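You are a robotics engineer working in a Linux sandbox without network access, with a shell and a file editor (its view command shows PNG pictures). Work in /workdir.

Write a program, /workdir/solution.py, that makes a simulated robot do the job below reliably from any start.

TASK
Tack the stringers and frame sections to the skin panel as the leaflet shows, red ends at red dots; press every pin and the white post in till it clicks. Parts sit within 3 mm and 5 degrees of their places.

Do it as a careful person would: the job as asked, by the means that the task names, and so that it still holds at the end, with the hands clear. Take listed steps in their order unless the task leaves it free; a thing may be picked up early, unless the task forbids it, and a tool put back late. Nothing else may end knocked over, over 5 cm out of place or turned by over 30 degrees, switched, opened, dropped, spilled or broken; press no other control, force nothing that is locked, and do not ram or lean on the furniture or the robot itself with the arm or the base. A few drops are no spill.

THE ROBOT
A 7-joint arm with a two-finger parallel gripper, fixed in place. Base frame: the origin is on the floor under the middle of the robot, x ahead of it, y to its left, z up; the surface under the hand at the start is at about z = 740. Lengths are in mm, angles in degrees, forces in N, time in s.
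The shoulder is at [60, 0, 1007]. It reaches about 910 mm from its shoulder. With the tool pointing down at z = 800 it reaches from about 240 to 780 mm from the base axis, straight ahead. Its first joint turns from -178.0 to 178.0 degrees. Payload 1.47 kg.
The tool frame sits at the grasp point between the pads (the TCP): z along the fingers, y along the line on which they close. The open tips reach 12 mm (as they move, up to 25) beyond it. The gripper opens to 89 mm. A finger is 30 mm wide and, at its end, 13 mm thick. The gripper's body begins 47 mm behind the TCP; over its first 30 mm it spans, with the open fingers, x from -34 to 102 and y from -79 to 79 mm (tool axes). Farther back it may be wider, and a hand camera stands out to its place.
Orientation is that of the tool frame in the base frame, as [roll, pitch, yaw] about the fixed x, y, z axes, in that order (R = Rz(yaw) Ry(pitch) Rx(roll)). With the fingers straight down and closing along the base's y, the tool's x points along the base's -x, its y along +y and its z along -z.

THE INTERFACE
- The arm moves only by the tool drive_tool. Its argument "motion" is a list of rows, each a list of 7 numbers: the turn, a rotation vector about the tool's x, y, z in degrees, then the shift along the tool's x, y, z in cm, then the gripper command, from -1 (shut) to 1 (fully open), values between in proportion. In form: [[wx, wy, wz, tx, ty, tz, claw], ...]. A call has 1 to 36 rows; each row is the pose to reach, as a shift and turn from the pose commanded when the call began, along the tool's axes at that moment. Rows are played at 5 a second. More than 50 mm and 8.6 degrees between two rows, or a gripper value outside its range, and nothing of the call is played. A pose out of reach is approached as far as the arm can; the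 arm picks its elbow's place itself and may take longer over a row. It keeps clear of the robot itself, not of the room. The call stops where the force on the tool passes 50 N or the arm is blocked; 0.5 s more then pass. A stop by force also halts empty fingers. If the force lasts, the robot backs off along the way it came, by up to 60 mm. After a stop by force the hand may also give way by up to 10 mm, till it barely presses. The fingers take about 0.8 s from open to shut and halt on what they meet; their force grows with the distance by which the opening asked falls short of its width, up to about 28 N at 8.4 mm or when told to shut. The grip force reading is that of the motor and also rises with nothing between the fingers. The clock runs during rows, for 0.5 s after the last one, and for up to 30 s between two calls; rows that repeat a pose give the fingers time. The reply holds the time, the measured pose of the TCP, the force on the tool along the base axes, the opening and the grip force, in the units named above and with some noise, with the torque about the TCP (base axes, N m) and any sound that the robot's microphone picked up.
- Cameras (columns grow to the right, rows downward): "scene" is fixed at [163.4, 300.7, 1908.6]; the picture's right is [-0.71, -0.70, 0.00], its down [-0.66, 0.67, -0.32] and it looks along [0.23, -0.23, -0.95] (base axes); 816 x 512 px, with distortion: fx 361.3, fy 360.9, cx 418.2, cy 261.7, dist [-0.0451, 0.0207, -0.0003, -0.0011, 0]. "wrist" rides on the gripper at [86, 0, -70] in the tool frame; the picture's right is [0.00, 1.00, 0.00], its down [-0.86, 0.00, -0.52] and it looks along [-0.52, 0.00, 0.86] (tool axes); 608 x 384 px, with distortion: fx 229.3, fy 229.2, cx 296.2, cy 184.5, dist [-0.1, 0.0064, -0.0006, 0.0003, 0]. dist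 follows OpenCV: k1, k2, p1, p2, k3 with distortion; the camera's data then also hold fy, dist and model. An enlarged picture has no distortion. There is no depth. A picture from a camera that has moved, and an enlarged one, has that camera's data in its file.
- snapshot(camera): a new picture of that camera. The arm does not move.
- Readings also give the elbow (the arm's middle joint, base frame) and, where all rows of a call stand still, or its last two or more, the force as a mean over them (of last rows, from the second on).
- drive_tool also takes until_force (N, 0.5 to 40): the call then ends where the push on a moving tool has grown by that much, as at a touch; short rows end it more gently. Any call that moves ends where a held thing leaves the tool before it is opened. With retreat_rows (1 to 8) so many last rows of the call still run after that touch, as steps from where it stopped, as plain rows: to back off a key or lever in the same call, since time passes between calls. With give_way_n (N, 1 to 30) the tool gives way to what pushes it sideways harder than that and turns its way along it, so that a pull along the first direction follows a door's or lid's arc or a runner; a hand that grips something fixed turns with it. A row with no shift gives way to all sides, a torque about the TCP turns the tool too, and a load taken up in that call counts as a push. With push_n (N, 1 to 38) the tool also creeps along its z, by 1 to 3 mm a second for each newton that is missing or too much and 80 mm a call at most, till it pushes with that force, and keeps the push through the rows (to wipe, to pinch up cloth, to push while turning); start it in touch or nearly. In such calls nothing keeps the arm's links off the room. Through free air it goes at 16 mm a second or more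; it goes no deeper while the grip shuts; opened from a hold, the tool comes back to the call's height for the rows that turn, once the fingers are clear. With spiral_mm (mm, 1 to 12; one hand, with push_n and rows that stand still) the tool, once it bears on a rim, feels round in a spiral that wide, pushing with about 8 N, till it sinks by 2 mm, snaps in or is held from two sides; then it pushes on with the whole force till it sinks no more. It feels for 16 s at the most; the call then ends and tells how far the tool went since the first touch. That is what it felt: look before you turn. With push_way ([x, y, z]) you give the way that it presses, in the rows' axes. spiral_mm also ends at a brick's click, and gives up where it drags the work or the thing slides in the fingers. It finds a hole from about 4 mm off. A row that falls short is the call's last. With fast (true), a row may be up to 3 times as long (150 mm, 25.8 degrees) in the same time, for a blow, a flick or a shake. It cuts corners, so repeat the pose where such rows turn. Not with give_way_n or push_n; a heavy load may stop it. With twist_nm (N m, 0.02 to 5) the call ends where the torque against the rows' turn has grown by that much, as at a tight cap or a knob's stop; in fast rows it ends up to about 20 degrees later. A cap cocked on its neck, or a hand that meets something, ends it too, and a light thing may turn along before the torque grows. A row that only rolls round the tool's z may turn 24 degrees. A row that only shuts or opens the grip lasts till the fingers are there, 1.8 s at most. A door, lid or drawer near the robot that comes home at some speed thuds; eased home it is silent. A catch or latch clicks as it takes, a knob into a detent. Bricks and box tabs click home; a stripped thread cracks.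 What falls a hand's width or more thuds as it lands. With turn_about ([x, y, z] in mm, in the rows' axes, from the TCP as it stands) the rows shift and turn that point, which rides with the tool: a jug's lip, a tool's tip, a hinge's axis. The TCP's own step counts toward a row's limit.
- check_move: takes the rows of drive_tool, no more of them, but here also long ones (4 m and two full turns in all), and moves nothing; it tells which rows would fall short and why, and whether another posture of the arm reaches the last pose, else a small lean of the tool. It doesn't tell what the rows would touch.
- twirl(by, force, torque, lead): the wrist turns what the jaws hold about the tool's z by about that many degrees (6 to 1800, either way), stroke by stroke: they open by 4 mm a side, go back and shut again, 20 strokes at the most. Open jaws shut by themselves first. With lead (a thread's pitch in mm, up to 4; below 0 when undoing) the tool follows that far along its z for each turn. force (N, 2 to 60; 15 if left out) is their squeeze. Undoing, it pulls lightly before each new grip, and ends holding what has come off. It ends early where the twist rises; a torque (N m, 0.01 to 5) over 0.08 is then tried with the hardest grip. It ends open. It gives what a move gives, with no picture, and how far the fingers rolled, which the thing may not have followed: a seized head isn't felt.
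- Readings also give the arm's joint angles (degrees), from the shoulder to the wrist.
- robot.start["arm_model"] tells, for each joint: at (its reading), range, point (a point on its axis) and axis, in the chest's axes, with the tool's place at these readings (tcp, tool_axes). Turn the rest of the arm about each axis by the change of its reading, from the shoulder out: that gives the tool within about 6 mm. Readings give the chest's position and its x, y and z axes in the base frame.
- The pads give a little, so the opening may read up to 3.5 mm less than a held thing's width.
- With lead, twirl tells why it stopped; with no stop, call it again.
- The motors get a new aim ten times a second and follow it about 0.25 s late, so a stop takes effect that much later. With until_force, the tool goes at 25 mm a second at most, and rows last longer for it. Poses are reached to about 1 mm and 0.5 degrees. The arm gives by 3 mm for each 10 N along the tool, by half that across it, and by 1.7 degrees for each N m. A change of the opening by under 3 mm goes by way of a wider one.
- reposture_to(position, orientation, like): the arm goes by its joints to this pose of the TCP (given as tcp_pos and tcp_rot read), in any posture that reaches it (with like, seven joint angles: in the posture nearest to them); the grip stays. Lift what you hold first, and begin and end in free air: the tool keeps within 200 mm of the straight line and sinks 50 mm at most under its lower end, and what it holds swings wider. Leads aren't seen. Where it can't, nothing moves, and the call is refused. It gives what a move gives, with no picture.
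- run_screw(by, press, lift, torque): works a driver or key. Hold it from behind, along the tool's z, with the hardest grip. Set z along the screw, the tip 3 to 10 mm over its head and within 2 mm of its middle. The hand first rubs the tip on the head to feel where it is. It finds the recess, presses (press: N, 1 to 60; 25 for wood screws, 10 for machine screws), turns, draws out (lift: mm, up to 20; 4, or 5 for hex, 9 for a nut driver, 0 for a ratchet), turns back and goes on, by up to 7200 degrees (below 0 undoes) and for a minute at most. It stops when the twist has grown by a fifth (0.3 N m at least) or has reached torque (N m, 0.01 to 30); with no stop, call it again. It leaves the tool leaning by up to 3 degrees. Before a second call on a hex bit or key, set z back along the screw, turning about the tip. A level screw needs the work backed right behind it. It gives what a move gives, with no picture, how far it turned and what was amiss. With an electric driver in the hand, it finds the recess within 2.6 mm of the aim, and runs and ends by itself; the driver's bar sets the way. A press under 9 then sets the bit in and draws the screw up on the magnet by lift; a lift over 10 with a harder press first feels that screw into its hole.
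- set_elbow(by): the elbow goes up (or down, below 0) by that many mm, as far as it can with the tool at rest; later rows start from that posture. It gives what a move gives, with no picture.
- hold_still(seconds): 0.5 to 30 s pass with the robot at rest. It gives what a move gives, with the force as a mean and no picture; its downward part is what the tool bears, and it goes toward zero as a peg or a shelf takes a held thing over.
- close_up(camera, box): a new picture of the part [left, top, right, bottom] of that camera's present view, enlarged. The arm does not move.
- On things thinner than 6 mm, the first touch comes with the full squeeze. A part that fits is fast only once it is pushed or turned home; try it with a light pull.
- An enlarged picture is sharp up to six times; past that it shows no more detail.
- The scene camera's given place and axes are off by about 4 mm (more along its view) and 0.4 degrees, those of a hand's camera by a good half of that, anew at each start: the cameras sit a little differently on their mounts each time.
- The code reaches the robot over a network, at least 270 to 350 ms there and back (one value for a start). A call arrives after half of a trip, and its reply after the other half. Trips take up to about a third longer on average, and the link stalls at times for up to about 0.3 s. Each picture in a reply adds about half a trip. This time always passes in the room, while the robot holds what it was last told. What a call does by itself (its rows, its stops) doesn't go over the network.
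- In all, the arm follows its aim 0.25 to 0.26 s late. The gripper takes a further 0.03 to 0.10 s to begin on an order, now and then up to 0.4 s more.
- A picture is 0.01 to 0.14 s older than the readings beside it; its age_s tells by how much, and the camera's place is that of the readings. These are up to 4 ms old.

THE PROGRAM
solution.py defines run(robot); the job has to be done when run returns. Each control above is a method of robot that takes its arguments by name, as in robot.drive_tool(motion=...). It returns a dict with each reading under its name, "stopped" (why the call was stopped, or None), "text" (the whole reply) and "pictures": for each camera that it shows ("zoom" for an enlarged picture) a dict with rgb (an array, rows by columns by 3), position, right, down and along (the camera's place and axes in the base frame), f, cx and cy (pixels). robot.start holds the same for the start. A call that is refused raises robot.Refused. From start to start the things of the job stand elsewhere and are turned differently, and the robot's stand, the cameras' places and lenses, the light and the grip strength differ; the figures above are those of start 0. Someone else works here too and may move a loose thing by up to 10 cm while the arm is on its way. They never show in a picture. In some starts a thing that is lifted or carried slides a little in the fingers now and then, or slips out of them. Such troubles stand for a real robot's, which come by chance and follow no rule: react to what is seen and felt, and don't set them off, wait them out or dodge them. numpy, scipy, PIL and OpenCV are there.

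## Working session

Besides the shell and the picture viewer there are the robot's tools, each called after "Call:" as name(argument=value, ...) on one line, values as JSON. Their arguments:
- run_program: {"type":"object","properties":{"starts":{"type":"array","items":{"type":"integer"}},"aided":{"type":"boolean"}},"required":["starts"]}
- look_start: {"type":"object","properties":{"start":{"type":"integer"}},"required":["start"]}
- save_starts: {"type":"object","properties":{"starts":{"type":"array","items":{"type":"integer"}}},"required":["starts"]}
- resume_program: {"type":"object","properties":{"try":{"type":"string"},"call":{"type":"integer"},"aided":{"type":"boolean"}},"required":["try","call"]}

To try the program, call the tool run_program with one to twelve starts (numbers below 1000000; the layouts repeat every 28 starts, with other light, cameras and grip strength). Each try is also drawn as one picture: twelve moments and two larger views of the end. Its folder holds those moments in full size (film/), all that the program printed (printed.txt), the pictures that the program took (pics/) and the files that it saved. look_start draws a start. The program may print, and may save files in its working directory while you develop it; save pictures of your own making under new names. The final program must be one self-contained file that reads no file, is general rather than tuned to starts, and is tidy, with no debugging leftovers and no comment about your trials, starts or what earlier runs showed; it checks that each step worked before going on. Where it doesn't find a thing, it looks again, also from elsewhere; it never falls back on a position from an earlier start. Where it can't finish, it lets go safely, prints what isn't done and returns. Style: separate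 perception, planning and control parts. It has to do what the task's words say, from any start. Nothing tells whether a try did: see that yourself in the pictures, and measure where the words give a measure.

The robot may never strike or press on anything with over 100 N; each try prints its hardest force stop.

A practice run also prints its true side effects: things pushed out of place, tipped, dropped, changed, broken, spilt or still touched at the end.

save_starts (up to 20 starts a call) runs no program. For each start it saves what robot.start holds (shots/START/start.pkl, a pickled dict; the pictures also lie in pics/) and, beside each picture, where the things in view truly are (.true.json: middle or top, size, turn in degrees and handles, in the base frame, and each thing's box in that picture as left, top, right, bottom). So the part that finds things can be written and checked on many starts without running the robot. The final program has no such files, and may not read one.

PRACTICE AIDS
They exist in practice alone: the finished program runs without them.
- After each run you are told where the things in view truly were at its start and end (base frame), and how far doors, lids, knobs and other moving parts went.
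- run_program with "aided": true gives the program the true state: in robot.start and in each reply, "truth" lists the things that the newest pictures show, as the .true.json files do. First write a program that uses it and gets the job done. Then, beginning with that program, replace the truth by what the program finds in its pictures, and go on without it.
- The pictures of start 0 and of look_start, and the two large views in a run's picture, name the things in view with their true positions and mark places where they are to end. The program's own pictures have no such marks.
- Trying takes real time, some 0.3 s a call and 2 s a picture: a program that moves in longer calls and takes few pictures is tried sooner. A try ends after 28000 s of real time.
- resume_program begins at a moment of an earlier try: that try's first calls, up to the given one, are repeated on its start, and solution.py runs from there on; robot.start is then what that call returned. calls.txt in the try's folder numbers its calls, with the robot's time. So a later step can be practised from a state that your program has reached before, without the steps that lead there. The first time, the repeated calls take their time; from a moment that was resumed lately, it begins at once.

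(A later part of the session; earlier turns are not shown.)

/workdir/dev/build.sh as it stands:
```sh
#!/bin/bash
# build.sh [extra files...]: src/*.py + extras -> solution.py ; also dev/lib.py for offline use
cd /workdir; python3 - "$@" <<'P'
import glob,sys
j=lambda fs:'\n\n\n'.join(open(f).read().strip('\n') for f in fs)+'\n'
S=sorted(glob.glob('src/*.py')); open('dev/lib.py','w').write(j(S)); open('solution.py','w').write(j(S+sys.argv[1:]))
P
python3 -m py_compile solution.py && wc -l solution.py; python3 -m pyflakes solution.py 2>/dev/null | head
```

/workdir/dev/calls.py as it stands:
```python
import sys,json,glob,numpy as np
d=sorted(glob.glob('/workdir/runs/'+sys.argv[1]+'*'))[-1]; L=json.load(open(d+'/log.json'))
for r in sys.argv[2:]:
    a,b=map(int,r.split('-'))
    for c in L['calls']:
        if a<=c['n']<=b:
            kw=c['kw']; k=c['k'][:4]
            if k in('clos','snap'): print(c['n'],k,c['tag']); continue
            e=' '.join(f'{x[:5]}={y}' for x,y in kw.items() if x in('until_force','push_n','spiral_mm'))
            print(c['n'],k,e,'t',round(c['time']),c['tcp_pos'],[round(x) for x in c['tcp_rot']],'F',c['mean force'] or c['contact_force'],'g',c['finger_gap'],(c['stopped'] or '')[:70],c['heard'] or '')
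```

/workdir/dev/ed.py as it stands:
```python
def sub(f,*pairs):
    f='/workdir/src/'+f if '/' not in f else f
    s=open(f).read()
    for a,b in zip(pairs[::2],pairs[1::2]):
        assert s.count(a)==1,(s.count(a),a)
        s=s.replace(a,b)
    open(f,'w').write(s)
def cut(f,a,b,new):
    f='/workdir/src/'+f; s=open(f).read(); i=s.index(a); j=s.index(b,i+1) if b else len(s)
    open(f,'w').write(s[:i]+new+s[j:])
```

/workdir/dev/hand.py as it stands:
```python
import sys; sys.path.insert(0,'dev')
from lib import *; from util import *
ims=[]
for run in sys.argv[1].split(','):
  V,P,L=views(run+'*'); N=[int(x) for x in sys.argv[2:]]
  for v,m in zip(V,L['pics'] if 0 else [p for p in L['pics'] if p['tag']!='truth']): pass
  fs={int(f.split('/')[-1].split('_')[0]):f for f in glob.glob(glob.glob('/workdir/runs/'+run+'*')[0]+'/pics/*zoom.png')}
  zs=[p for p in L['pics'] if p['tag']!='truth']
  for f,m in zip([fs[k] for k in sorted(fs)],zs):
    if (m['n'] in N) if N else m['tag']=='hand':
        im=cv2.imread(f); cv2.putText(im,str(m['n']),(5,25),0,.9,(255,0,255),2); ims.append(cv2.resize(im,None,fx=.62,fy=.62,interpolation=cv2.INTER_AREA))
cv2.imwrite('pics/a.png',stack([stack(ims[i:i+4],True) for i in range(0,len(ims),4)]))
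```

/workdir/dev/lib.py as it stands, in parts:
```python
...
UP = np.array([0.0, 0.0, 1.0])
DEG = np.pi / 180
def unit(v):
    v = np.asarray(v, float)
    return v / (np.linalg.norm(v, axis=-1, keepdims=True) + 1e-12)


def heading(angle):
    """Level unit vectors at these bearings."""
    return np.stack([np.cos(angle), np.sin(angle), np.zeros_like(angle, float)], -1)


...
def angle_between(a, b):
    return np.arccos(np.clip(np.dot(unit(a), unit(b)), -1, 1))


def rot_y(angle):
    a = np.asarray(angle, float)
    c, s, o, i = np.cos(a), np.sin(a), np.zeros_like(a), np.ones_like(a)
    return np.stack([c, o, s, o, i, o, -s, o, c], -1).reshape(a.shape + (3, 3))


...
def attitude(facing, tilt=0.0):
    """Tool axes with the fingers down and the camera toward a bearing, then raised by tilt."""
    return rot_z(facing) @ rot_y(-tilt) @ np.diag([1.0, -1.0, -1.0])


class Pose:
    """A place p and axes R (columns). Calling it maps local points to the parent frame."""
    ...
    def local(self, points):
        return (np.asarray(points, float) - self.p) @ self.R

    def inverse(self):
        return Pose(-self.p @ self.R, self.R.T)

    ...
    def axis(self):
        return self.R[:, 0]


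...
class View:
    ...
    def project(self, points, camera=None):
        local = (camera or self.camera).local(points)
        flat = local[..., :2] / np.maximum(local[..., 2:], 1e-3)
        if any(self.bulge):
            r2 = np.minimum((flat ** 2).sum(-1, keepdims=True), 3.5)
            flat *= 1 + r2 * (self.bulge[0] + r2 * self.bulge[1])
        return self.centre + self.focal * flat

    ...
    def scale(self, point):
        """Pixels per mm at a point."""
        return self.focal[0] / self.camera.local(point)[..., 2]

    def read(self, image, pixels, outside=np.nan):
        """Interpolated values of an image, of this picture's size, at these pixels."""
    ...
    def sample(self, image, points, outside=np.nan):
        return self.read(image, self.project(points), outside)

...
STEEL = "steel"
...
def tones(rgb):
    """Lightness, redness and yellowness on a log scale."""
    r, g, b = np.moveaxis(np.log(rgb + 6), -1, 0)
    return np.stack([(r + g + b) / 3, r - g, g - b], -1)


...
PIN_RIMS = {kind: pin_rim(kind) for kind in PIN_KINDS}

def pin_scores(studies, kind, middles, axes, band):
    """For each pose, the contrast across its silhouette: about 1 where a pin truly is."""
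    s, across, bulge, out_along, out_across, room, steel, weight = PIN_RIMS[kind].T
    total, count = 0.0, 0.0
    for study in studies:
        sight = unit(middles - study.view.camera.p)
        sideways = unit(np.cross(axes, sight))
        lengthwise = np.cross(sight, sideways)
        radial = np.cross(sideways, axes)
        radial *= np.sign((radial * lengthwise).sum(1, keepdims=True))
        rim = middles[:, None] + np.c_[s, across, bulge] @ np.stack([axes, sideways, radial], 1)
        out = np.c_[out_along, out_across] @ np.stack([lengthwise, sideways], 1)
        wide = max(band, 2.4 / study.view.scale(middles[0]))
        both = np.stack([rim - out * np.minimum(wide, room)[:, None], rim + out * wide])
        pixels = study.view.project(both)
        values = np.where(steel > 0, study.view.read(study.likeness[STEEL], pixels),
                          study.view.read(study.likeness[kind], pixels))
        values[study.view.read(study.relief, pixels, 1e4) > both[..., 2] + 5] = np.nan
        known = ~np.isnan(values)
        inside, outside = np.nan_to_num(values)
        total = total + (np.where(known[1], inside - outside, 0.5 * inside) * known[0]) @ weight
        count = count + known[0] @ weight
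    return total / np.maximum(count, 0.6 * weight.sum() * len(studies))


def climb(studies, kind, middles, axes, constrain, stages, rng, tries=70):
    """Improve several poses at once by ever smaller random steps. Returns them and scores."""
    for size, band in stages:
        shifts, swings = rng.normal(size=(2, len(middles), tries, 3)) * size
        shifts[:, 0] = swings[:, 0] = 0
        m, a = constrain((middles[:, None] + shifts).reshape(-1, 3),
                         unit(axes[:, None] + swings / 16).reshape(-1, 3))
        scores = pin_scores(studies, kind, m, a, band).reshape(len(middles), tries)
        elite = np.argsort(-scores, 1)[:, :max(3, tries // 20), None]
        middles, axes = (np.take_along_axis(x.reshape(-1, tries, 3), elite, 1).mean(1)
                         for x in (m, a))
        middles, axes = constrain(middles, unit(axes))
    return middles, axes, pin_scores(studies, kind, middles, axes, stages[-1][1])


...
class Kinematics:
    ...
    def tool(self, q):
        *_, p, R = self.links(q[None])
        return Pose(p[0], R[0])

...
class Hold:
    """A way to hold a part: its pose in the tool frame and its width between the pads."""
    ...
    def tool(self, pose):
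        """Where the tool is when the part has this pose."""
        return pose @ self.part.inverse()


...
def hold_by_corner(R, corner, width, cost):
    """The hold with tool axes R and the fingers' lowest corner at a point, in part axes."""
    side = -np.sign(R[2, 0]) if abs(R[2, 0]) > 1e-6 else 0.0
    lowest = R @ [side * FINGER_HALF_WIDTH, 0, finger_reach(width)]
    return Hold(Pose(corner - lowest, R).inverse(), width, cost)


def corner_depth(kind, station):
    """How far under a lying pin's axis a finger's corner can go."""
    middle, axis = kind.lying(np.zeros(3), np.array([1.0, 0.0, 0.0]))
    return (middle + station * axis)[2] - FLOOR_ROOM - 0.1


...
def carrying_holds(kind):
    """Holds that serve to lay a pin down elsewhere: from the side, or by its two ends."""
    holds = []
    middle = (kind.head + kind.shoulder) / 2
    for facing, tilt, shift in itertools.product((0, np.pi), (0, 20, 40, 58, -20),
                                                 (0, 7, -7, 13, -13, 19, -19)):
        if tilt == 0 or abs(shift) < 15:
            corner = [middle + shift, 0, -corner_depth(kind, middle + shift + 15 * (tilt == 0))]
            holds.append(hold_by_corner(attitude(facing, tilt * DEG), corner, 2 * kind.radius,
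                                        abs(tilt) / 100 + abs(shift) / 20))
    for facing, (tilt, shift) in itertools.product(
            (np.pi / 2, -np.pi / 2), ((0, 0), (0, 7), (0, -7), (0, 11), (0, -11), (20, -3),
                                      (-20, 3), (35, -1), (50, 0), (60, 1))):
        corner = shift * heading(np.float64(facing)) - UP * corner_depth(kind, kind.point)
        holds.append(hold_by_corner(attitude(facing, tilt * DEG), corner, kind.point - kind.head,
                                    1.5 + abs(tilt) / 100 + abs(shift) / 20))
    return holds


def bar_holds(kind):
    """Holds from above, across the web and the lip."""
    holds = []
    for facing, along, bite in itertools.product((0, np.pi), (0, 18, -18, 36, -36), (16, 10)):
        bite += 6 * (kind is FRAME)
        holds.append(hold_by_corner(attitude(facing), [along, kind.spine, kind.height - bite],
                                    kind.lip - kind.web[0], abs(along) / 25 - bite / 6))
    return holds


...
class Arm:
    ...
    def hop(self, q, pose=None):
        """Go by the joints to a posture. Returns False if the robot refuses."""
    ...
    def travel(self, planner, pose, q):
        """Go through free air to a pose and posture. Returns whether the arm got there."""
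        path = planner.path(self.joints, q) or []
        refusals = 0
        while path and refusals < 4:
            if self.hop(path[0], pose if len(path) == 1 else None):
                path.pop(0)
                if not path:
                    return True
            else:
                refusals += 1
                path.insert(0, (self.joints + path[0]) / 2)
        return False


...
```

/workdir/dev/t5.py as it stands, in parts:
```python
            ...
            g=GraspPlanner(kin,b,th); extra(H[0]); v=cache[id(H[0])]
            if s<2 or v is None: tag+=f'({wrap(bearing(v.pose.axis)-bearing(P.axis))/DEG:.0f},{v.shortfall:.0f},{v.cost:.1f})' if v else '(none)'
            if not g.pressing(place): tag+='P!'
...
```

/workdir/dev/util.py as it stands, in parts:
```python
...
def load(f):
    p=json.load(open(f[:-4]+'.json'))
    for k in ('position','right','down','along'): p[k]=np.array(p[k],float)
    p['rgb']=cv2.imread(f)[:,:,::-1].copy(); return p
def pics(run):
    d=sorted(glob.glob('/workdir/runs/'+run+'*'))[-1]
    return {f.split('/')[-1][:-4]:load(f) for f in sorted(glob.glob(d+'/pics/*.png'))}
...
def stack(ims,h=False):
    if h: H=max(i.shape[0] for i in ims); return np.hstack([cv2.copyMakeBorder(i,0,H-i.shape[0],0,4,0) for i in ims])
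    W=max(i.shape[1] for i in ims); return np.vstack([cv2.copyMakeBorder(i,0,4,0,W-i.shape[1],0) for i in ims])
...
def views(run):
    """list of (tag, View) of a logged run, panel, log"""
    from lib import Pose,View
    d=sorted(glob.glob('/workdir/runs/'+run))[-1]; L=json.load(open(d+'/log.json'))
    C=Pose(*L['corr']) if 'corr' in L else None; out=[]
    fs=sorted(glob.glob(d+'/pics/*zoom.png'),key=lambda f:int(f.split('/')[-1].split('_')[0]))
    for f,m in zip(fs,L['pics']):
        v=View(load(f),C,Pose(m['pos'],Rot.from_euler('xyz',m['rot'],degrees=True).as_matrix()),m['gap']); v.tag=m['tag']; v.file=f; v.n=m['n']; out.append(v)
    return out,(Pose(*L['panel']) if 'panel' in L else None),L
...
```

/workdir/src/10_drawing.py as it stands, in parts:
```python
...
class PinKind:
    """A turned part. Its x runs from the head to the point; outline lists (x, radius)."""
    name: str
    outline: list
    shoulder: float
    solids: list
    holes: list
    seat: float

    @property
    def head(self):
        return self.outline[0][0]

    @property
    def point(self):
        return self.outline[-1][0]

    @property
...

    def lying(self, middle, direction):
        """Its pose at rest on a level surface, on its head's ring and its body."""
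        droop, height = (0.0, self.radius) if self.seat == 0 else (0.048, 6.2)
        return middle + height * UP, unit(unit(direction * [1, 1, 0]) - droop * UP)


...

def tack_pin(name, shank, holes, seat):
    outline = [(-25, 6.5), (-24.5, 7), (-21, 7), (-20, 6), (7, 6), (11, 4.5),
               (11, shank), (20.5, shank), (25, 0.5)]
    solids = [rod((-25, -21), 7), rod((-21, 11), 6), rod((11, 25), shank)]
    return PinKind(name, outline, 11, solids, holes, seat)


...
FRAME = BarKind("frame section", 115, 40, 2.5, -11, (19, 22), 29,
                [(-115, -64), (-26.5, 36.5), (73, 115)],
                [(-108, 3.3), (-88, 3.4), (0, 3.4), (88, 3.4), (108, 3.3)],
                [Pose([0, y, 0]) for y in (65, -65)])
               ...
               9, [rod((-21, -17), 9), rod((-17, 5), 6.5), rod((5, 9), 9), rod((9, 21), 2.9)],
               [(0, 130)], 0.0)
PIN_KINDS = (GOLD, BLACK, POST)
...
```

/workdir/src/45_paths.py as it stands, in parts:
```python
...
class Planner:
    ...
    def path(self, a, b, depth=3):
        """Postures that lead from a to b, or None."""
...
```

```bash
cd /workdir; cp solution.py dev/sol_020.py
for s in 0 1 3; do echo "== $s"; sed 's/ @[0-9]*;/;/g; s/TROUBLE a//g' runs/020_start$s/notes.txt | cut -c1-230 | head -27; done
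```

```text
== 0

hand 9.0 [0.9 5.4 9.2] -90.0 2; bar 0.8; 
hand 8.9 [0.2 5.2 9.6] -90.0 2; bar 0.2; 
gold  -178 424 -16 84 D 0.2 0.7 26; h 14.1 [-1  0 -1] 0; h 14.1 [-1  0 -1] 0; in 4.1 3.5 -1.4 -0.2 3.6; press -0.4 snap; 
gold  -47 484 -16 84 D 0.0 0.6 26; h 14.5 [-1  1  0] 0; h 14.5 [-1  0  1] 2; in 5.4 3.5 -1.8 0.9 4.5; press -0.3 snap; 
gold  -163 337 -16 82 D 0.0 1.1 26; h 14.4 [-1  0 -1] 0; h 14.4 [-2  0  0] 1; in 4.9 3.5 0.8 -0.2 2.6; press -0.6 snap; 
gold  -137 448 -16 83 D 0.0 1.9 26; h 14.4 [ 0  0 -1] 0; h 14.4 [0 0 0] 1; in 6.2 6.0 0.1 0.0 2.6; press -0.7 snap; 
gold  134 451 -16 83 S 0.0 0.2 26; 
gold  59 282 -16 83 D 0.3 1.1 26; h 13.8 [-1  0  1] 1; h 13.8 [-1  0  1] 1; in 6.7 6.0 0.0 0.0 2.2; press -0.4 snap; 
gold  -87 419 -16 81 S 0.9 2.1 19; 
gold  -80 478 -16 84 D 0.0 1.3 26; h 14.1 [-1 -1  1] 0; h 14.1 [0 0 0] 1; in 5.0 3.5 -0.6 1.1 4.5; press -0.4 snap; 
hand 9.6 [ 1.5  9.9 19.2] -90.0 2; bar 0.9; 
hand 9.8 [-0.1  9.6 19.7] -90.0 2; bar 0.5; 
black -33 -519 -16 76 D 0.0 0.9 26; h 14.3 [ 1 -1  1] 0; h 14.3 [1 0 1] 0; in 5.7 3.5 0.4 -0.7 4.2; press -1.1 snap; 
black -161 -191 -16 73 S 0.0 0.4 26; 
black -20 -263 -16 79 D 0.0 1.4 26; h 13.8 [0 0 0] 0; h 13.8 [-1 -1  0] 0; in 4.3 3.5 -0.5 0.4 5.2; press -1.2 snap; 
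black 225 -252 -16 82 S 0.0 0.8 26; 
black -20 -261 -16 78 D 0.3 1.1 26; h 14.4 [ 0 -1  1] -1; h 14.4 [ 0 -1  1] 2; in 4.9 3.5 -2.4 -1.2 3.8; press -1.1 snap; 
black 225 -458 -16 74 S 0.4 0.9 26; 
black -21 -257 -16 80 D 0.3 1.2 26; h 14.0 [0 0 0] -1; h 14.0 [0 0 0] 1; in 5.0 3.5 -0.9 -0.1 4.6; press -0.9 snap; 
black -66 -422 -16 68 S 0.9 0.7 19; 
black -41 -280 -16 77 D 0.3 0.9 26; h 14.2 [0 0 1] 0; h 14.2 [-1  0  0] 0; in 5.2 3.5 -1.2 -0.2 3.2; press -1.2 snap; 
black 251 -393 -16 74 X None None None;  black pin cannot be gripped where it lies; 
black 251 -393 -16 75 X None None None;  black pin cannot be gripped where it lies; 
black 251 -393 -16 76 X None None None;  black pin cannot be gripped where it lies; 
black 251 -393 -16 75 X None None None;  black pin cannot be gripped where it lies; 
black 251 -393 -16 78 X None None None;  black pin cannot be gripped where it lies; 
== 1

hand 8.7 [-0.1  5.2 10.8] -90.0 2; bar 0.3; 
hand 8.6 [ 0.3  5.4 10.7] -90.0 2; bar -0.1; 
gold  91 481 -16 82 D 0.0 0.8 26; h 14.4 [-1  0 -1] 0; h 14.4 [-1  0 -1] 1; in 5.4 3.5 -0.5 -1.5 3.3; press -0.1 snap; 
gold  270 343 -16 83 D 0.3 1.7 26; h 14.5 [0 1 0] 0; h 13.9 [-1  0 -1] 1; in 4.8 3.5 -0.3 1.0 1.9; press -0.0 snap; 
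gold  -25 479 -16 81 D 0.0 2.7 26; h 14.4 [-1  0 -1] 0; h 14.4 [-1  0  0] 1; in 5.2 3.5 0.7 0.5 2.3; press -0.5 snap; 
gold  -174 195 -16 83 S 0.0 0.2 26; 
gold  -41 275 -16 83 D 0.3 1.1 26; h 14.3 [-1  1 -1] 0; h 14.3 [-1  0  0] 2; in 5.2 3.5 -1.4 0.3 3.2; press -0.5 snap; 
gold  126 413 -16 89 S 0.2 0.9 22; 
gold  -41 278 -16 81 D 0.3 1.3 26; h 14.0 [-1  0  0] 0; h 14.0 [-14  -2   9] 34; in 17.5 3.5 -0.5 0.2 -0.5; in 17.1 3.5 -0.3 -0.6 0.6; in 4.5 3.5 1.4 0.2 4.0; press -14.0 ;  gold pin did not click;  gold pin is not where it was se
gold  -90 412 -16 78 X None None None;  gold pin cannot be gripped where it lies; 
gold  -90 412 -16 80 X None None None;  gold pin cannot be gripped where it lies; 
gold  -90 412 -16 81 X None None None;  gold pin cannot be gripped where it lies; 
gold  -90 412 -16 82 X None None None;  gold pin cannot be gripped where it lies;  gold pin is not where it was seen;  gold pin is not where it was seen;  gold pin is not where it was seen;  gold pin is not where it was seen;
== 3

hand 8.9 [0.8 5.6 6.1] -90.0 2; bar 4.1; spiral 3.0; TROUBLE the stringer does not go over its dowels; 
hand 8.8 [-0.3  4.9  9.3] -90.0 2; bar 1.0; 
hand 8.9 [0.2 5.2 9.8] -90.0 2; bar 0.7; 
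gold  -171 363 -16 87 D 0.0 0.7 26; h 14.3 [-1  0 -1] 0; h 13.6 [-2  0 -1] 2; in 4.6 3.5 -1.6 -1.1 3.5; press -0.3 snap; 
gold  228 269 -16 88 D 0.2 0.7 26; h 14.0 [-2 -1 -1] 0; h 14.0 [-2  0 -1] 1; in 5.1 3.5 -0.5 0.6 2.4; press 4.7 ; press -0.5 snap; 
gold  178 388 -16 87 D 0.3 2.1 26; h 14.5 [ 0 -1 -1] 0; h 14.5 [-1  0 -1] 1; in 5.1 3.5 -0.3 -0.6 4.5; press -0.2 snap; 
gold  -112 480 -16 87 D 0.3 3.2 26; h 14.4 [-2  0  0] 0; h 14.4 [-1  0 -1] 0; in 4.5 3.5 -0.6 -3.1 4.6; press 0.1 snap; 
gold  62 488 -16 84 S 0.0 0.3 26; 
gold  -21 282 -16 84 D 0.0 1.4 26; h 13.8 [-1  0 -2] 0; h 13.8 [-1  1 -2] 1; in 7.1 6.0 -0.4 -2.5 3.9; press -0.2 snap; 
gold  221 364 -16 86 S 0.4 0.5 26; 
gold  -20 262 -16 85 D 0.3 1.0 26; h 13.9 [-2  0  0] 0; h 13.9 [-2  0  0] 2; in 6.7 6.0 -0.8 -1.2 3.1; press -0.0 snap; 
hand 9.7 [ 0.9  9.4 18.9] -90.0 2; bar 0.7; 
hand 9.7 [-1.6  9.8 19.8] -90.0 2; bar 0.0; 
black -122 -458 -16 76 D 0.0 0.4 26; h 14.4 [0 0 1] 0; h 14.4 [-1  0  2] 1; in 5.9 3.5 -2.1 -0.1 4.6; press -0.8 snap; 
black -57 -480 -16 75 D 0.0 0.5 26; h 14.1 [-1  0  1] 0; h 14.1 [-1  0  0] 0; in 5.3 3.5 -1.3 -0.9 4.5; press -0.6 snap; 
black 237 -389 -16 79 D 0.0 0.5 26; h 14.3 [2 0 1] 0; h 14.3 [ 1 -1  2] 1; in 5.3 3.5 -0.2 -0.5 0.0; press -0.8 snap; 
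black -136 -350 -16 79 D 0.0 1.0 26; h 14.4 [1 1 1] 0; h 14.4 [0 0 2] 0; in 5.6 3.5 -1.6 -1.2 3.9; press -0.6 snap; 
black -179 -287 -16 74 D 0.3 1.6 26; h 14.4 [0 0 1] -1; h 14.4 [ 1 -1  1] 0; in 4.9 3.5 -1.6 0.1 2.8; press -0.8 snap; 
black -145 -206 -16 70 S 0.9 0.9 26; 
black 60 -259 -16 75 D 0.3 1.1 26; h 14.2 [-1  0 -1] -1; h 14.2 [-1  0 -1] 2; in 12.5 3.5 -0.1 -1.1 0.3; in 4.2 3.5 -0.1 1.2 3.4; press -0.8 snap; 
white -159 -386 -13 79 S 0.2 0.1 30; 
white -121 -502 -13 77 D 0.3 1.2 30; h 17.6 [ -75 -379  -49] -89; h 17.6 [-1 43 60] 0; in 4.8 3.5 0.6 0.2 0.3; press -2.3 snap;
```

```bash
cd /workdir; grep -o "h 14.0 \[-14[^;]*;" runs/020_start1/notes.txt; python3 dev/calls.py 020_start1 298-313;  python3 dev/calls.py 020_start3 54-66; python3 - <<'E'
import json
for s in (1,3):
  L=json.load(open(f'/workdir/runs/020_start{s}/log.json'))
  for r in L['refused']: print(r['n'],r['why'][:150],[round(x) for x in r['q']],[round(x) for x in r['kw']['like']])
  print([p['n'] for p in L['pics'] if p['tag']=='hand'][-14:])
E
```

```text
h 14.0 [-14  -2   9] 34 @311;
298 driv until=10 t 516 [409.9, 308.5, 785.7] [180, -50, 6] F [-0.1, 0.1, -0.2] g 26.0  
299 driv  t 517 [409.6, 308.0, 785.7] [180, -50, 6] F [-0.14, 0.09, 0.13] g 26.0  
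300 driv until=4 t 519 [408.9, 309.0, 768.8] [180, -50, 6] F [-0.1, 0.1, 0.1] g 26.0  
301 driv  t 521 [408.8, 308.8, 768.8] [-180, -50, 6] F [-0.05, -0.19, -0.22] g 14.0  
302 driv  t 523 [409.5, 307.8, 823.5] [-180, -50, 6] F [-0.4, -0.4, 0.1] g 14.0  
303 hold  t 524 [409.2, 308.2, 823.9] [-180, -50, 6] F [0.0, 0.04, -0.31] g 14.0  
304 clos hand
305 snap truth
306 repo  t 529 [408.4, 173.8, 887.0] [138, 2, 82] F [0.1, -0.1, 0.0] g 14.0  
307 repo  t 532 [406.5, 41.2, 861.8] [180, 37, 160] F [-0.1, 0.1, 0.8] g 14.0  
308 hold  t 534 [406.6, 41.4, 861.8] [180, 37, 160] F [-0.01, 0.01, 0.19] g 14.0  
309 hold  t 535 [406.6, 41.4, 861.8] [180, 37, 160] F [0.12, -0.14, -0.08] g 14.0  
310 clos hand
311 snap truth
312 driv until=10 t 538 [407.1, 42.1, 821.4] [180, 37, 160] F [-2.1, -0.1, 2.4] g 14.0  
313 driv  t 540 [407.1, 42.1, 821.4] [180, 37, 160] F [-0.41, -0.26, 2.26] g 14.0  
54 driv  t 88 [450.3, 318.5, 772.7] [180, 0, 0] F [0.05, -0.22, 0.48] g 8.9  
55 driv  t 89 [448.8, 318.5, 828.7] [180, 0, 0] F [-0.2, 0.1, -1.5] g 8.9  
56 repo  t 92 [504.6, 68.6, 848.4] [180, 0, -90] F [0.6, -0.6, -1.7] g 8.9  
57 hold  t 93 [505.4, 68.8, 848.9] [180, 0, -90] F [-0.09, -0.06, -1.02] g 8.9  
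58 hold  t 94 [505.4, 68.8, 848.9] [180, 0, -90] F [0.11, -0.04, -0.95] g 8.9  
59 clos hand
60 snap truth
61 driv until=10 t 97 [506.0, 69.0, 810.1] [180, 0, -90] F [-0.4, -0.4, -1.3] g 8.9  
62 driv  t 98 [505.7, 68.9, 809.8] [180, 0, -90] F [-0.1, -0.04, -1.08] g 8.9  
63 driv until=10 t 101 [505.0, 69.0, 797.5] [179, 0, -90] F [-3.3, -0.5, 2.5] g 8.9 stopped in row 7: the force on the tool changed by as much as was aske 
64 driv until=10 t 102 [504.7, 69.0, 797.6] [180, 0, -90] F [-2.2, 0.4, 0.7] g 8.9 stopped in row 3: the force on the tool changed by as much as was aske 
65 driv push_=12 spira=4 t 119 [502.8, 69.6, 796.5] [-178, -2, -90] F [-0.62, 0.71, 6.86] g 8.9  
66 hold  t 121 [502.7, 69.6, 796.6] [-178, -2, -90] F [2.39, 2.01, 7.14] g 8.9  
106 it found no way there; nothing moved [49, 41, 5, 95, -96, 38, 123] [4, 2, 19, 140, -60, 26, -84]
244 it found no way there; nothing moved [53, 7, -4, 144, -109, 34, 144] [34, -14, 0, 157, -68, 32, -68]
[58, 80, 104, 111, 144, 149, 181, 188, 242, 249, 304, 310]
181 it found no way there; nothing moved [42, 40, -1, 99, -92, 44, 130] [13, -9, -2, 153, -52, 18, -102]
222 it found no way there; nothing moved [65, 43, -28, 98, 120, 19, -111] [-20, -10, 12, 154, 85, 18, 74]
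261 it found no way there; nothing moved [66, 30, 0, 136, 7, -36, -2] [49, -15, -4, 157, -64, 39, -63]
[468, 475, 507, 516, 549, 554, 586, 593, 626, 631, 686, 692, 753, 762]
```

```bash
cd /workdir; python3 dev/hand.py 020_start1 304 310; cp pics/a.png pics/b.png; python3 dev/hand.py 020_start3 468 475 686 692 753 762 59 430 ; python3 -c "
import sys; sys.path.insert(0,'dev')
from util import *
cv2.imwrite('pics/a.png',stack([cv2.imread('pics/a.png'),cv2.imread('pics/b.png')]))"
```

```text
(no output)
```

View /workdir/pics/a.png

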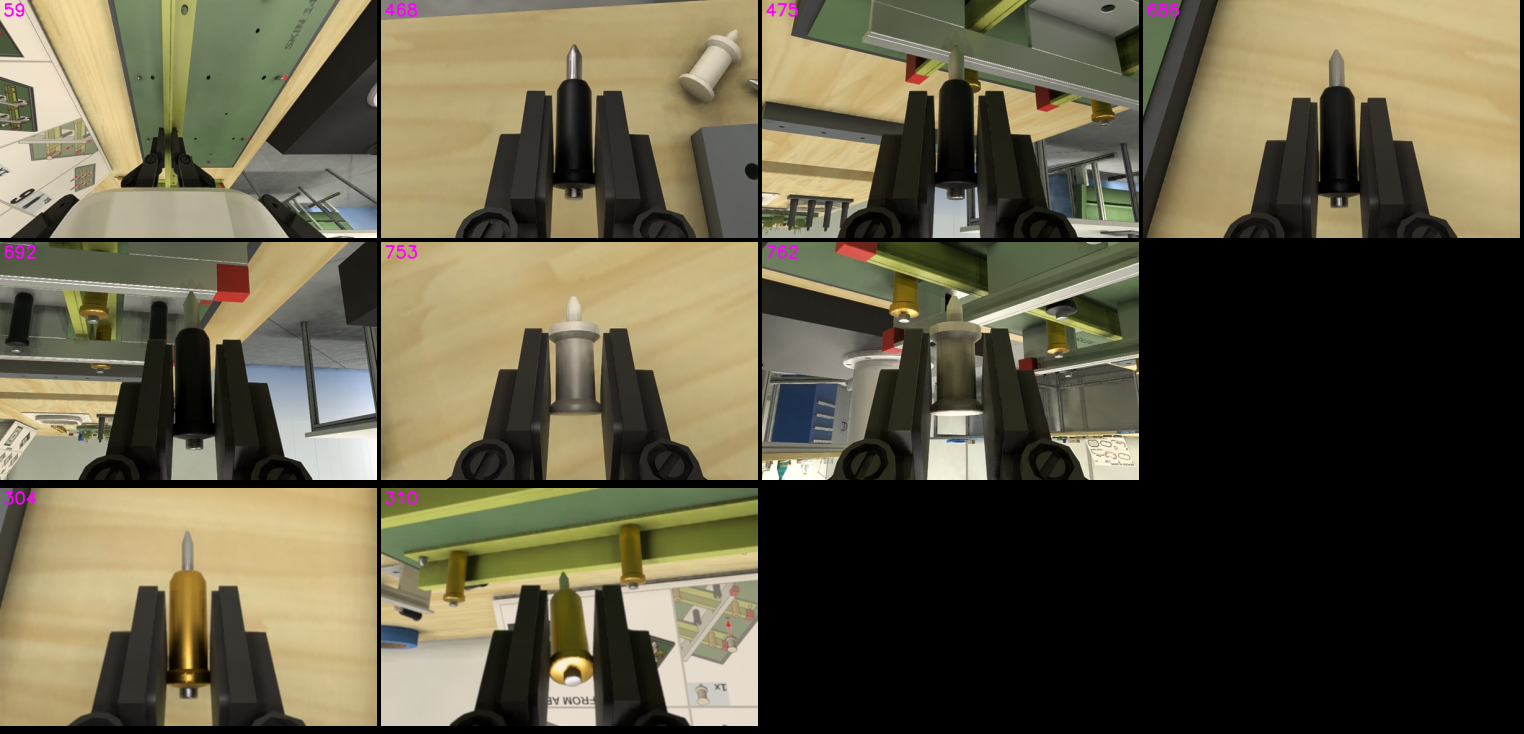

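```bash
cd /workdir; python3 - <<'E'
import sys; sys.path.insert(0,'dev')
from ed import *
cut('34_pins.py','def pin_scores','def climb','''def across_rim(view, kind, middles, axes, band):
    """For each pose, points just inside and just outside its silhouette in a view."""
    s, across, bulge, out_along, out_across, room = PIN_RIMS[kind].T[:6]
    sight = unit(middles - view.camera.p)
    sideways = unit(np.cross(axes, sight))
    lengthwise = np.cross(sight, sideways)
    radial = np.cross(sideways, axes)
    radial *= np.sign((radial * lengthwise).sum(1, keepdims=True))
    rim = middles[:, None] + np.c_[s, across, bulge] @ np.stack([axes, sideways, radial], 1)
    out = np.c_[out_along, out_across] @ np.stack([lengthwise, sideways], 1)
    wide = max(band, 2.4 / view.scale(middles[0]))
    return np.stack([rim - out * np.minimum(wide, room)[:, None], rim + out * wide])


def pin_scores(studies, kind, middles, axes, band):
    """For each pose, the contrast across its silhouette: about 1 where a pin truly is."""
    steel, weight = PIN_RIMS[kind].T[6:]
    total, count = 0.0, 0.0
    for study in studies:
        both = across_rim(study.view, kind, middles, axes, band)
        pixels = study.view.project(both)
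        values = np.where(steel > 0, study.view.read(study.likeness[STEEL], pixels),
                          study.view.read(study.likeness[kind], pixels))
        values[study.view.read(study.relief, pixels, 1e4) > both[..., 2] + 5] = np.nan
        known = ~np.isnan(values)
        inside, outside = np.nan_to_num(values)
        total = total + (np.where(known[1], inside - outside, 0.5 * inside) * known[0]) @ weight
        count = count + known[0] @ weight
    return total / np.maximum(count, 0.6 * weight.sum() * len(studies))


''')
open('src/34_pins.py','a').write('''def pin_in_hand(view, kind, part):
    """How a held pin has moved from its pose in the tool frame: (slide, swing, edge score).

    It slides along its axis and swings about its head's ring. Edges of any colour count,
    since a held pin mirrors what is under it.
    """
    slide, swing = (a.ravel() for a in np.meshgrid(np.arange(-9, 9.1, 0.25),
                                                   np.arange(-50, 50.1, 1.0) * DEG))
    ring = kind.head + 2
    axes = rot_y(swing) @ part.axis
    middles = part([ring, 0, 0]) + axes * (slide - ring)[:, None]
    both = across_rim(view, kind, view.tool(middles), axes @ view.tool.R.T, 0.45)
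    inside, outside = view.sample(tones(cv2.GaussianBlur(view.rgb, (0, 0), 1.0)), both, 0.0)
    contrast = np.linalg.norm((inside - outside) * [1, 2, 2], axis=-1)
    telling = (PIN_RIMS[kind][:, 3] != 0) + 0.5 * (PIN_RIMS[kind][:, 0] > kind.shoulder) + 0.15
    scores = contrast / (contrast + 0.25) @ telling / telling.sum()
    best = (scores - 0.004 * abs(slide) - 0.06 * abs(swing)).argmax()
    return slide[best], swing[best], scores[best]
''')
sub('10_drawing.py','''    def lying(self, middle, direction):
        """Its pose at rest on a level surface, on its head's ring and its body."""
        droop, height = (0.0, self.radius) if self.seat == 0 else (0.048, 6.2)
        return middle + height * UP, unit(unit(direction * [1, 1, 0]) - droop * UP)
''','''    def lying(self, spot, direction):
        """Its middle and axis at rest on a level surface, where its point droops a little."""
        height = self.radius + (self.head + 8) * self.droop
        return spot + height * UP, unit(unit(direction * [1, 1, 0]) - self.droop * UP)
''','''    seat: float
''','''    seat: float
    droop: float
''','holes, seat)\n\n\nSTR','holes, seat, 0.048)\n\n\nSTR','[(0, 130)], 0.0)','[(0, 130)], 0.0, 0.0)')
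sub('50_grasps.py','''        corner = shift * heading(np.float64(facing)) - UP * corner_depth(kind, kind.point)
        holds.append(hold_by_corner(attitude(facing, tilt * DEG), corner, kind.point - kind.head,
                                    1.5 + abs(tilt) / 100 + abs(shift) / 20))
''','''        corner = shift * heading(np.float64(facing)) - UP * corner_depth(kind, 0)
        level = hold_by_corner(attitude(facing, tilt * DEG), corner, kind.point - kind.head, 0)
        holds.append(Hold(level.part @ Pose(R=rot_y(kind.droop)), level.width,
                          1.5 + abs(tilt) / 100 + abs(shift) / 20))
''','''(0, 18, -18, 36, -36), (16, 10)):
        bite += 6 * (kind is FRAME)
        holds.append(hold_by_corner(attitude(facing), [along, kind.spine, kind.height - bite],
                                    kind.lip - kind.web[0], abs(along) / 25 - bite / 6))''','''(0, 18, -18, 36, -36), (3, 6, 14)):
        tips = kind.flange + above + 4 * (kind is FRAME)
        holds.append(hold_by_corner(attitude(facing), [along, kind.spine, tips],
                                    kind.lip - kind.web[0], abs(along) / 25 + above / 4))''','for facing, along, bite in itertools.product((0, np.pi), ','for facing, along, above in itertools.product((0, np.pi), ')
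sub('60_arm.py','''            if self.hop(path[0], pose if len(path) == 1 else None):
''','''            if abs(path[0] - self.joints).max() > 150 * DEG:
                path.insert(0, (self.joints + path[0]) / 2)
            elif self.hop(path[0], pose if len(path) == 1 else None):
''')
E
python3 - <<'E'
s=open('/workdir/dev/util.py').read()
s=s.replace("for f,m in zip(fs,L['pics']):","for f,m in zip(fs,[p for p in L['pics'] if p['tag']!='truth']):").replace("v.n=m['n'];","v.n=m['n']; v.meta=m;").replace("'/workdir/runs/'+run))","'/workdir/runs/'+run+'*'))")
open('/workdir/dev/util.py','w').write(s)
E
cat > dev/t7.py <<'E'
import sys,time; sys.path.insert(0,'dev')
from lib import *; from util import *
for run in sys.argv[1:]:
    V,P,L=views(run); out=[]
    for v in V:
        if v.tag=='hand' and 'p' in v.meta['kind'].replace('stringer',''):
            k={x.name:x for x in PIN_KINDS}[v.meta['kind']]; a,f,s=pin_in_hand(v,k,Pose(*v.meta['hold']))
            out.append(f'{k.name[0]}{a:.1f}/{f/DEG:.0f}/{s*100:.0f}')
    print(run,*out)
E
dev/build.sh; python3 dev/t7.py 019 020_start0 020_start1 020_start3; sed -i 's/if s<2 or v is None: tag+=/if v is None: tag+=/' dev/t5.py; (python3 dev/t5.py 0 1 2 3 4 5 6 & python3 dev/t5.py 7 8 9 10 11 12 13; wait)
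```

```text
2029 solution.py
019 g4.2/-19/66 g2.5/-17/76 g-0.2/-9/71 g2.5/-19/70 g3.0/-17/69 g3.2/-21/72 g-1.5/-4/70 g0.8/4/64 g-2.5/3/72 g3.0/-19/74 g-1.2/-6/78 g1.0/2/74
020_start0 g1.5/-15/63 g0.2/-15/73 g1.5/-16/66 g0.8/-16/68 g1.5/-15/71 g0.0/-16/74 g1.5/-14/69 g3.0/-18/69 g2.5/-17/68 g1.8/-16/74 g1.5/-15/65 g1.2/-16/65 b4.0/-14/72 b2.5/-14/71 b1.2/-14/69 b0.5/-15/77 b2.2/-15/71 b2.0/-17/70 b2.2/-15/71 b1.0/-13/72 b2.5/-18/71 b1.0/-17/70
020_start1 g1.0/-14/64 g0.2/-16/69 g1.8/-15/70 g0.8/-19/66 g1.5/-14/69 g0.5/-15/64 g2.0/-16/68 g1.0/-17/72 g2.8/-17/66 g4.2/-39/59
020_start3 g1.5/-14/67 g0.0/-16/69 g0.5/-12/69 g0.0/-15/65 g1.8/-14/71 g1.2/-16/76 g2.2/-17/74 g0.5/-17/70 g1.2/-13/68 g-0.5/-12/62 g2.2/-18/67 g1.5/-19/67 b3.5/-15/68 b2.2/-14/71 b1.8/-13/75 b2.2/-15/75 b5.0/-14/69 b3.0/-13/67 b3.2/-11/71 b3.2/-14/73 b3.5/-14/73 b3.0/-17/69 b1.8/-17/67 b0.8/-17/67 w1.2/13/47 w1.8/11/58
0 0 0 0 0 S S 0 S S E S S ? 13
1 2 0 1 2 S E 0 S S S S S ? 10
2 0 0 0 1 E S 0 2 E S(none) S S ? 13
3 1 0 0 0 2 S 0 2 0 0 0 S ? 15
4 0 0 0 1 S S 0 2 2 S S S ? 12
5 0 1 0 0 S S 0 2 2 S S S ? 12
6 0 0 S S S ? 0 0 0 2 E S 0 13
7 2 1 1 0 1 S 2 0 0 0 S 0 ? 15
8 2 1 S S S 0 2 0 0 E E S ? 12
9 0 2 2 1 0 E 0 2 E S S S ? 15
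10 0 0 2 S E E 2 0 0 0 S E ? 13
11 1 0 0 S S S 0 0 2 S S S ? 13
12 0 2 0 0 1 E 2 0 0 0 2 E ? 16
13 0 0 2 0 0 S 0 2 2 S S S ? 12
```

```bash
cd /workdir; cat > dev/t8.py <<'E'
import sys,time; sys.path.insert(0,'dev')
from lib import *; from util import *
V,P,L=views(sys.argv[1]); ims=[]
for v in V:
    if v.n in map(int,sys.argv[2:]):
        k={x.name:x for x in PIN_KINDS}[v.meta['kind']]; T=v.tool@Pose(*v.meta['hold'])
        px=v.project(across_rim(v,k,T.p[None],T.axis[None],.45).mean(0)[0]); c=v.project(T.p).astype(int)
        im=cv2.resize(np.clip((v.rgb[...,::-1]/255)**.7*255,0,255).astype(np.uint8),None,fx=2,fy=2,interpolation=cv2.INTER_CUBIC)
        for p in px: cv2.circle(im,tuple(np.round(p*2+.5).astype(int)),2,(255,0,255),-1)
        ims.append(im[100:700,c[0]*2-110:c[0]*2+110])
cv2.imwrite('pics/a.png',stack(ims,True))
E
python3 dev/t8.py 020_start3 468 475 753 762 $(python3 -c "
import json
L=json.load(open('/workdir/runs/020_start3/log.json')); print(*[p['n'] for p in L['pics'] if p['tag']=='hand' and 'gold' in p['kind']][:2])")
```

```text
(no output)
```

View /workdir/pics/a.png

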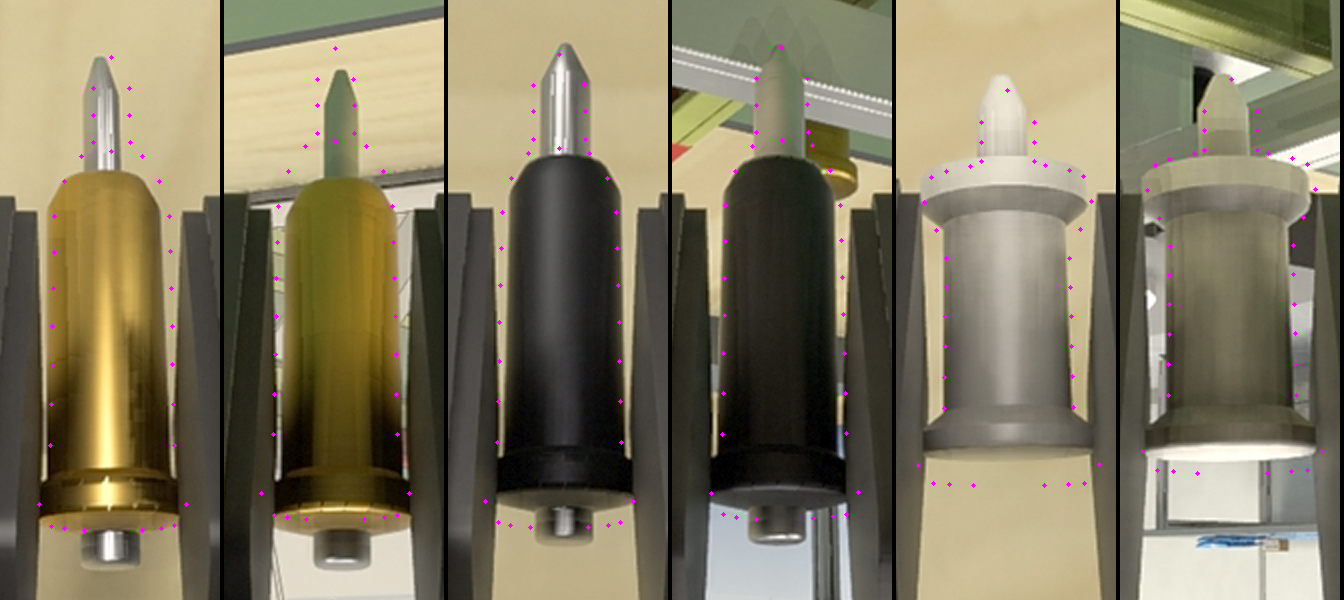

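```bash
cd /workdir; python3 - <<'E'
import sys; sys.path.insert(0,'dev')
from ed import *
cut('34_pins.py','def pin_in_hand',None,'''def cross_edges(view, kind, part, step):
    """How strong the edges across a held pin are, whatever their colours.

    Rows run along the pin from 12 mm behind its head; `part` is its pose in the tool frame.
    """
    along, across = np.meshgrid(np.arange(kind.head - 12, kind.point + 9, step),
                                np.arange(-7.5, 7.51, step), indexing="ij")
    points = part.p + along[..., None] * part.axis + across[..., None] * [0, 1, 0]
    patch = cv2.GaussianBlur(tones(view.sample(view.rgb, view.tool(points), 0.0)), (0, 0), 0.2 / step)
    slope = np.linalg.norm(np.gradient(patch, step, axis=0) * [1, 2, 2], axis=-1)
    return (slope / (slope + 0.25)).astype(np.float32)


def movement_in_hand(before, after, kind, part):
    """How a held pin has moved between two views: (slide, swing about its ring, likeness)."""
    step, shifts, matches = 0.1, [], []
    old, new = (cross_edges(view, kind, part, step) for view in (before, after))
    for low, high in ((kind.head - 5, kind.head + 7), (kind.shoulder - 5, kind.shoulder + 5)):
        first, last = (round((s - kind.head + 12) / step) for s in (low, high))
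        fit = cv2.matchTemplate(new[first - 60:last + 60], old[first:last, 18:-18],
                                cv2.TM_CCOEFF_NORMED).max(1)
        shifts.append((fit.argmax() - 60) * step)
        matches.append(fit.max())
    sight = unit(part([kind.shoulder, 0, 0]) - before.tool.local(before.camera.p))
    lever = (kind.shoulder - kind.head - 2) / np.tan(angle_between(sight, part.axis))
    return shifts[0], (shifts[1] - shifts[0]) / lever, min(matches)
''')
cut('34_pins.py','def across_rim','def climb','''def pin_scores(studies, kind, middles, axes, band):
    """For each pose, the contrast across its silhouette: about 1 where a pin truly is."""
    s, across, bulge, out_along, out_across, room, steel, weight = PIN_RIMS[kind].T
    total, count = 0.0, 0.0
    for study in studies:
        sight = unit(middles - study.view.camera.p)
        sideways = unit(np.cross(axes, sight))
        lengthwise = np.cross(sight, sideways)
        radial = np.cross(sideways, axes)
        radial *= np.sign((radial * lengthwise).sum(1, keepdims=True))
        rim = middles[:, None] + np.c_[s, across, bulge] @ np.stack([axes, sideways, radial], 1)
        out = np.c_[out_along, out_across] @ np.stack([lengthwise, sideways], 1)
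        wide = max(band, 2.4 / study.view.scale(middles[0]))
        both = np.stack([rim - out * np.minimum(wide, room)[:, None], rim + out * wide])
        pixels = study.view.project(both)
        values = np.where(steel > 0, study.view.read(study.likeness[STEEL], pixels),
                          study.view.read(study.likeness[kind], pixels))
        values[study.view.read(study.relief, pixels, 1e4) > both[..., 2] + 5] = np.nan
        known = ~np.isnan(values)
        inside, outside = np.nan_to_num(values)
        total = total + (np.where(known[1], inside - outside, 0.5 * inside) * known[0]) @ weight
        count = count + known[0] @ weight
    return total / np.maximum(count, 0.6 * weight.sum() * len(studies))


''')
E
cat > dev/t7.py <<'E'
import sys,time; sys.path.insert(0,'dev')
from lib import *; from util import *
for run in sys.argv[1:]:
    V,P,L=views(run); out=[]; H=[v for v in V if v.tag=='hand' and 'p' in v.meta['kind']]
    for u,v in zip(H[::2],H[1::2]):
            k={x.name:x for x in PIN_KINDS}[v.meta['kind']]; a,f,s=movement_in_hand(u,v,k,Pose(*v.meta['hold']))
            out.append(f'{k.name[0]}{a:.1f}/{f/DEG:.1f}/{s*100:.0f}')
    print(run,*out)
E
dev/build.sh; python3 dev/t7.py 019 020_start0 020_start1 020_start3
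```

```text
2031 solution.py
019 g-1.0/0.4/80 g1.6/-9.7/64 g-0.4/-3.0/57 g3.1/-17.0/68 g3.6/-17.1/55 g2.9/-21.1/67
020_start0 g-0.8/-1.1/68 g-0.6/-0.8/83 g-1.5/-0.8/58 g0.2/-1.6/67 g-0.2/-1.0/78 g-0.3/-0.8/73 b-1.1/-0.4/69 b-0.6/-0.4/71 b-0.5/-0.5/84 b-0.7/-0.5/53 b-0.6/-1.1/62
020_start1 g-0.9/-1.2/83 g-1.2/-3.1/62 g-0.8/-1.2/82 g-1.1/-2.0/74 g2.2/-11.7/45
020_start3 g-0.8/-4.4/70 g-1.2/-0.7/73 g-0.6/-3.1/67 g-1.2/-1.5/68 g-1.6/-1.2/66 g-0.7/-2.0/73 b-0.7/-1.2/61 b0.1/-0.8/68 b-1.2/-0.8/84 b-0.1/-1.6/63 b-0.7/-2.1/50 b-0.6/-2.0/70 w0.2/-10.6/55
```

```bash
cd /workdir; python3 - <<'E'
import sys; sys.path.insert(0,'dev')
from lib import *; from util import *
np.set_printoptions(precision=2,suppress=True,linewidth=200)
V,P,L=views('020_start3'); H=[v for v in V if v.tag=='hand' and 'p' in v.meta['kind']]
for v in H[:4]+H[-2:]:
    m=v.tool.inverse()@v.given; print(v.n,m.p,Rotation.from_matrix(m.R).as_rotvec(degrees=True),v.focal,v.centre,v.project(v.tool(Pose(*v.meta['hold']).p)))
print(open(H[0].file[:-4]+'.json').read())
E
```

```text
141 [ 86.07  -0.66 -71.  ] [-24.4  -24.35  87.55] [666.3 666.3] [306.05  86.05] [312.57 183.09]
146 [ 85.03   0.36 -70.84] [-24.37 -24.37  87.52] [662. 662.] [307.55  85.15] [309.36 178.12]
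179 [ 86.35  -0.8  -70.42] [-24.46 -24.31  87.56] [665.4 665.4] [306.05  77.05] [312.68 181.11]
186 [ 85.28   0.55 -70.84] [-24.38 -24.46  87.52] [669. 669.] [307.65  76.45] [309.05 175.13]
753 [ 86.42  -0.54 -70.74] [-24.48 -24.25  87.55] [630.8 630.8] [308.95  80.95] [313.59 185.01]
762 [ 85.66  -0.5  -71.44] [-24.5  -24.39  87.58] [630.8 630.8] [308.95  80.95] [314.38 178.89]
{"position": [263.5, 466.3, 934.6], "right": [-0.982, -0.1885, -0.0012], "down": [-0.1716, 0.8966, -0.4082], "along": [0.078, -0.4007, -0.9128], "f": 666.3, "cx": 306.3, "cy": 86.3, "age_s": 0.037}
```

```bash
cd /workdir; python3 - <<'E'
import sys; sys.path.insert(0,'dev')
from lib import *; from util import *
np.set_printoptions(precision=2,suppress=True,linewidth=200)
for run in ('020_start3','020_start0','020_start1'):
    V,P,L=views(run)
    A=np.vstack([np.c_[v.tool.R,np.eye(3)] for v in V]); y=np.concatenate([v.given.p-v.tool.p for v in V])
    x=np.linalg.lstsq(A,y,rcond=None)[0]; r=(y-A@x).reshape(-1,3); print(x,r.std(0),len(V))
E
```

```text
[ 85.66  -0.01 -70.25   0.47   0.53   0.76] [0.17 0.15 0.15] 106
[ 85.64  -0.01 -70.23  -0.15  -0.56   0.67] [0.17 0.17 0.14] 123
[ 85.68   0.01 -70.31   0.04   0.56   0.53] [0.17 0.16 0.16] 86
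```

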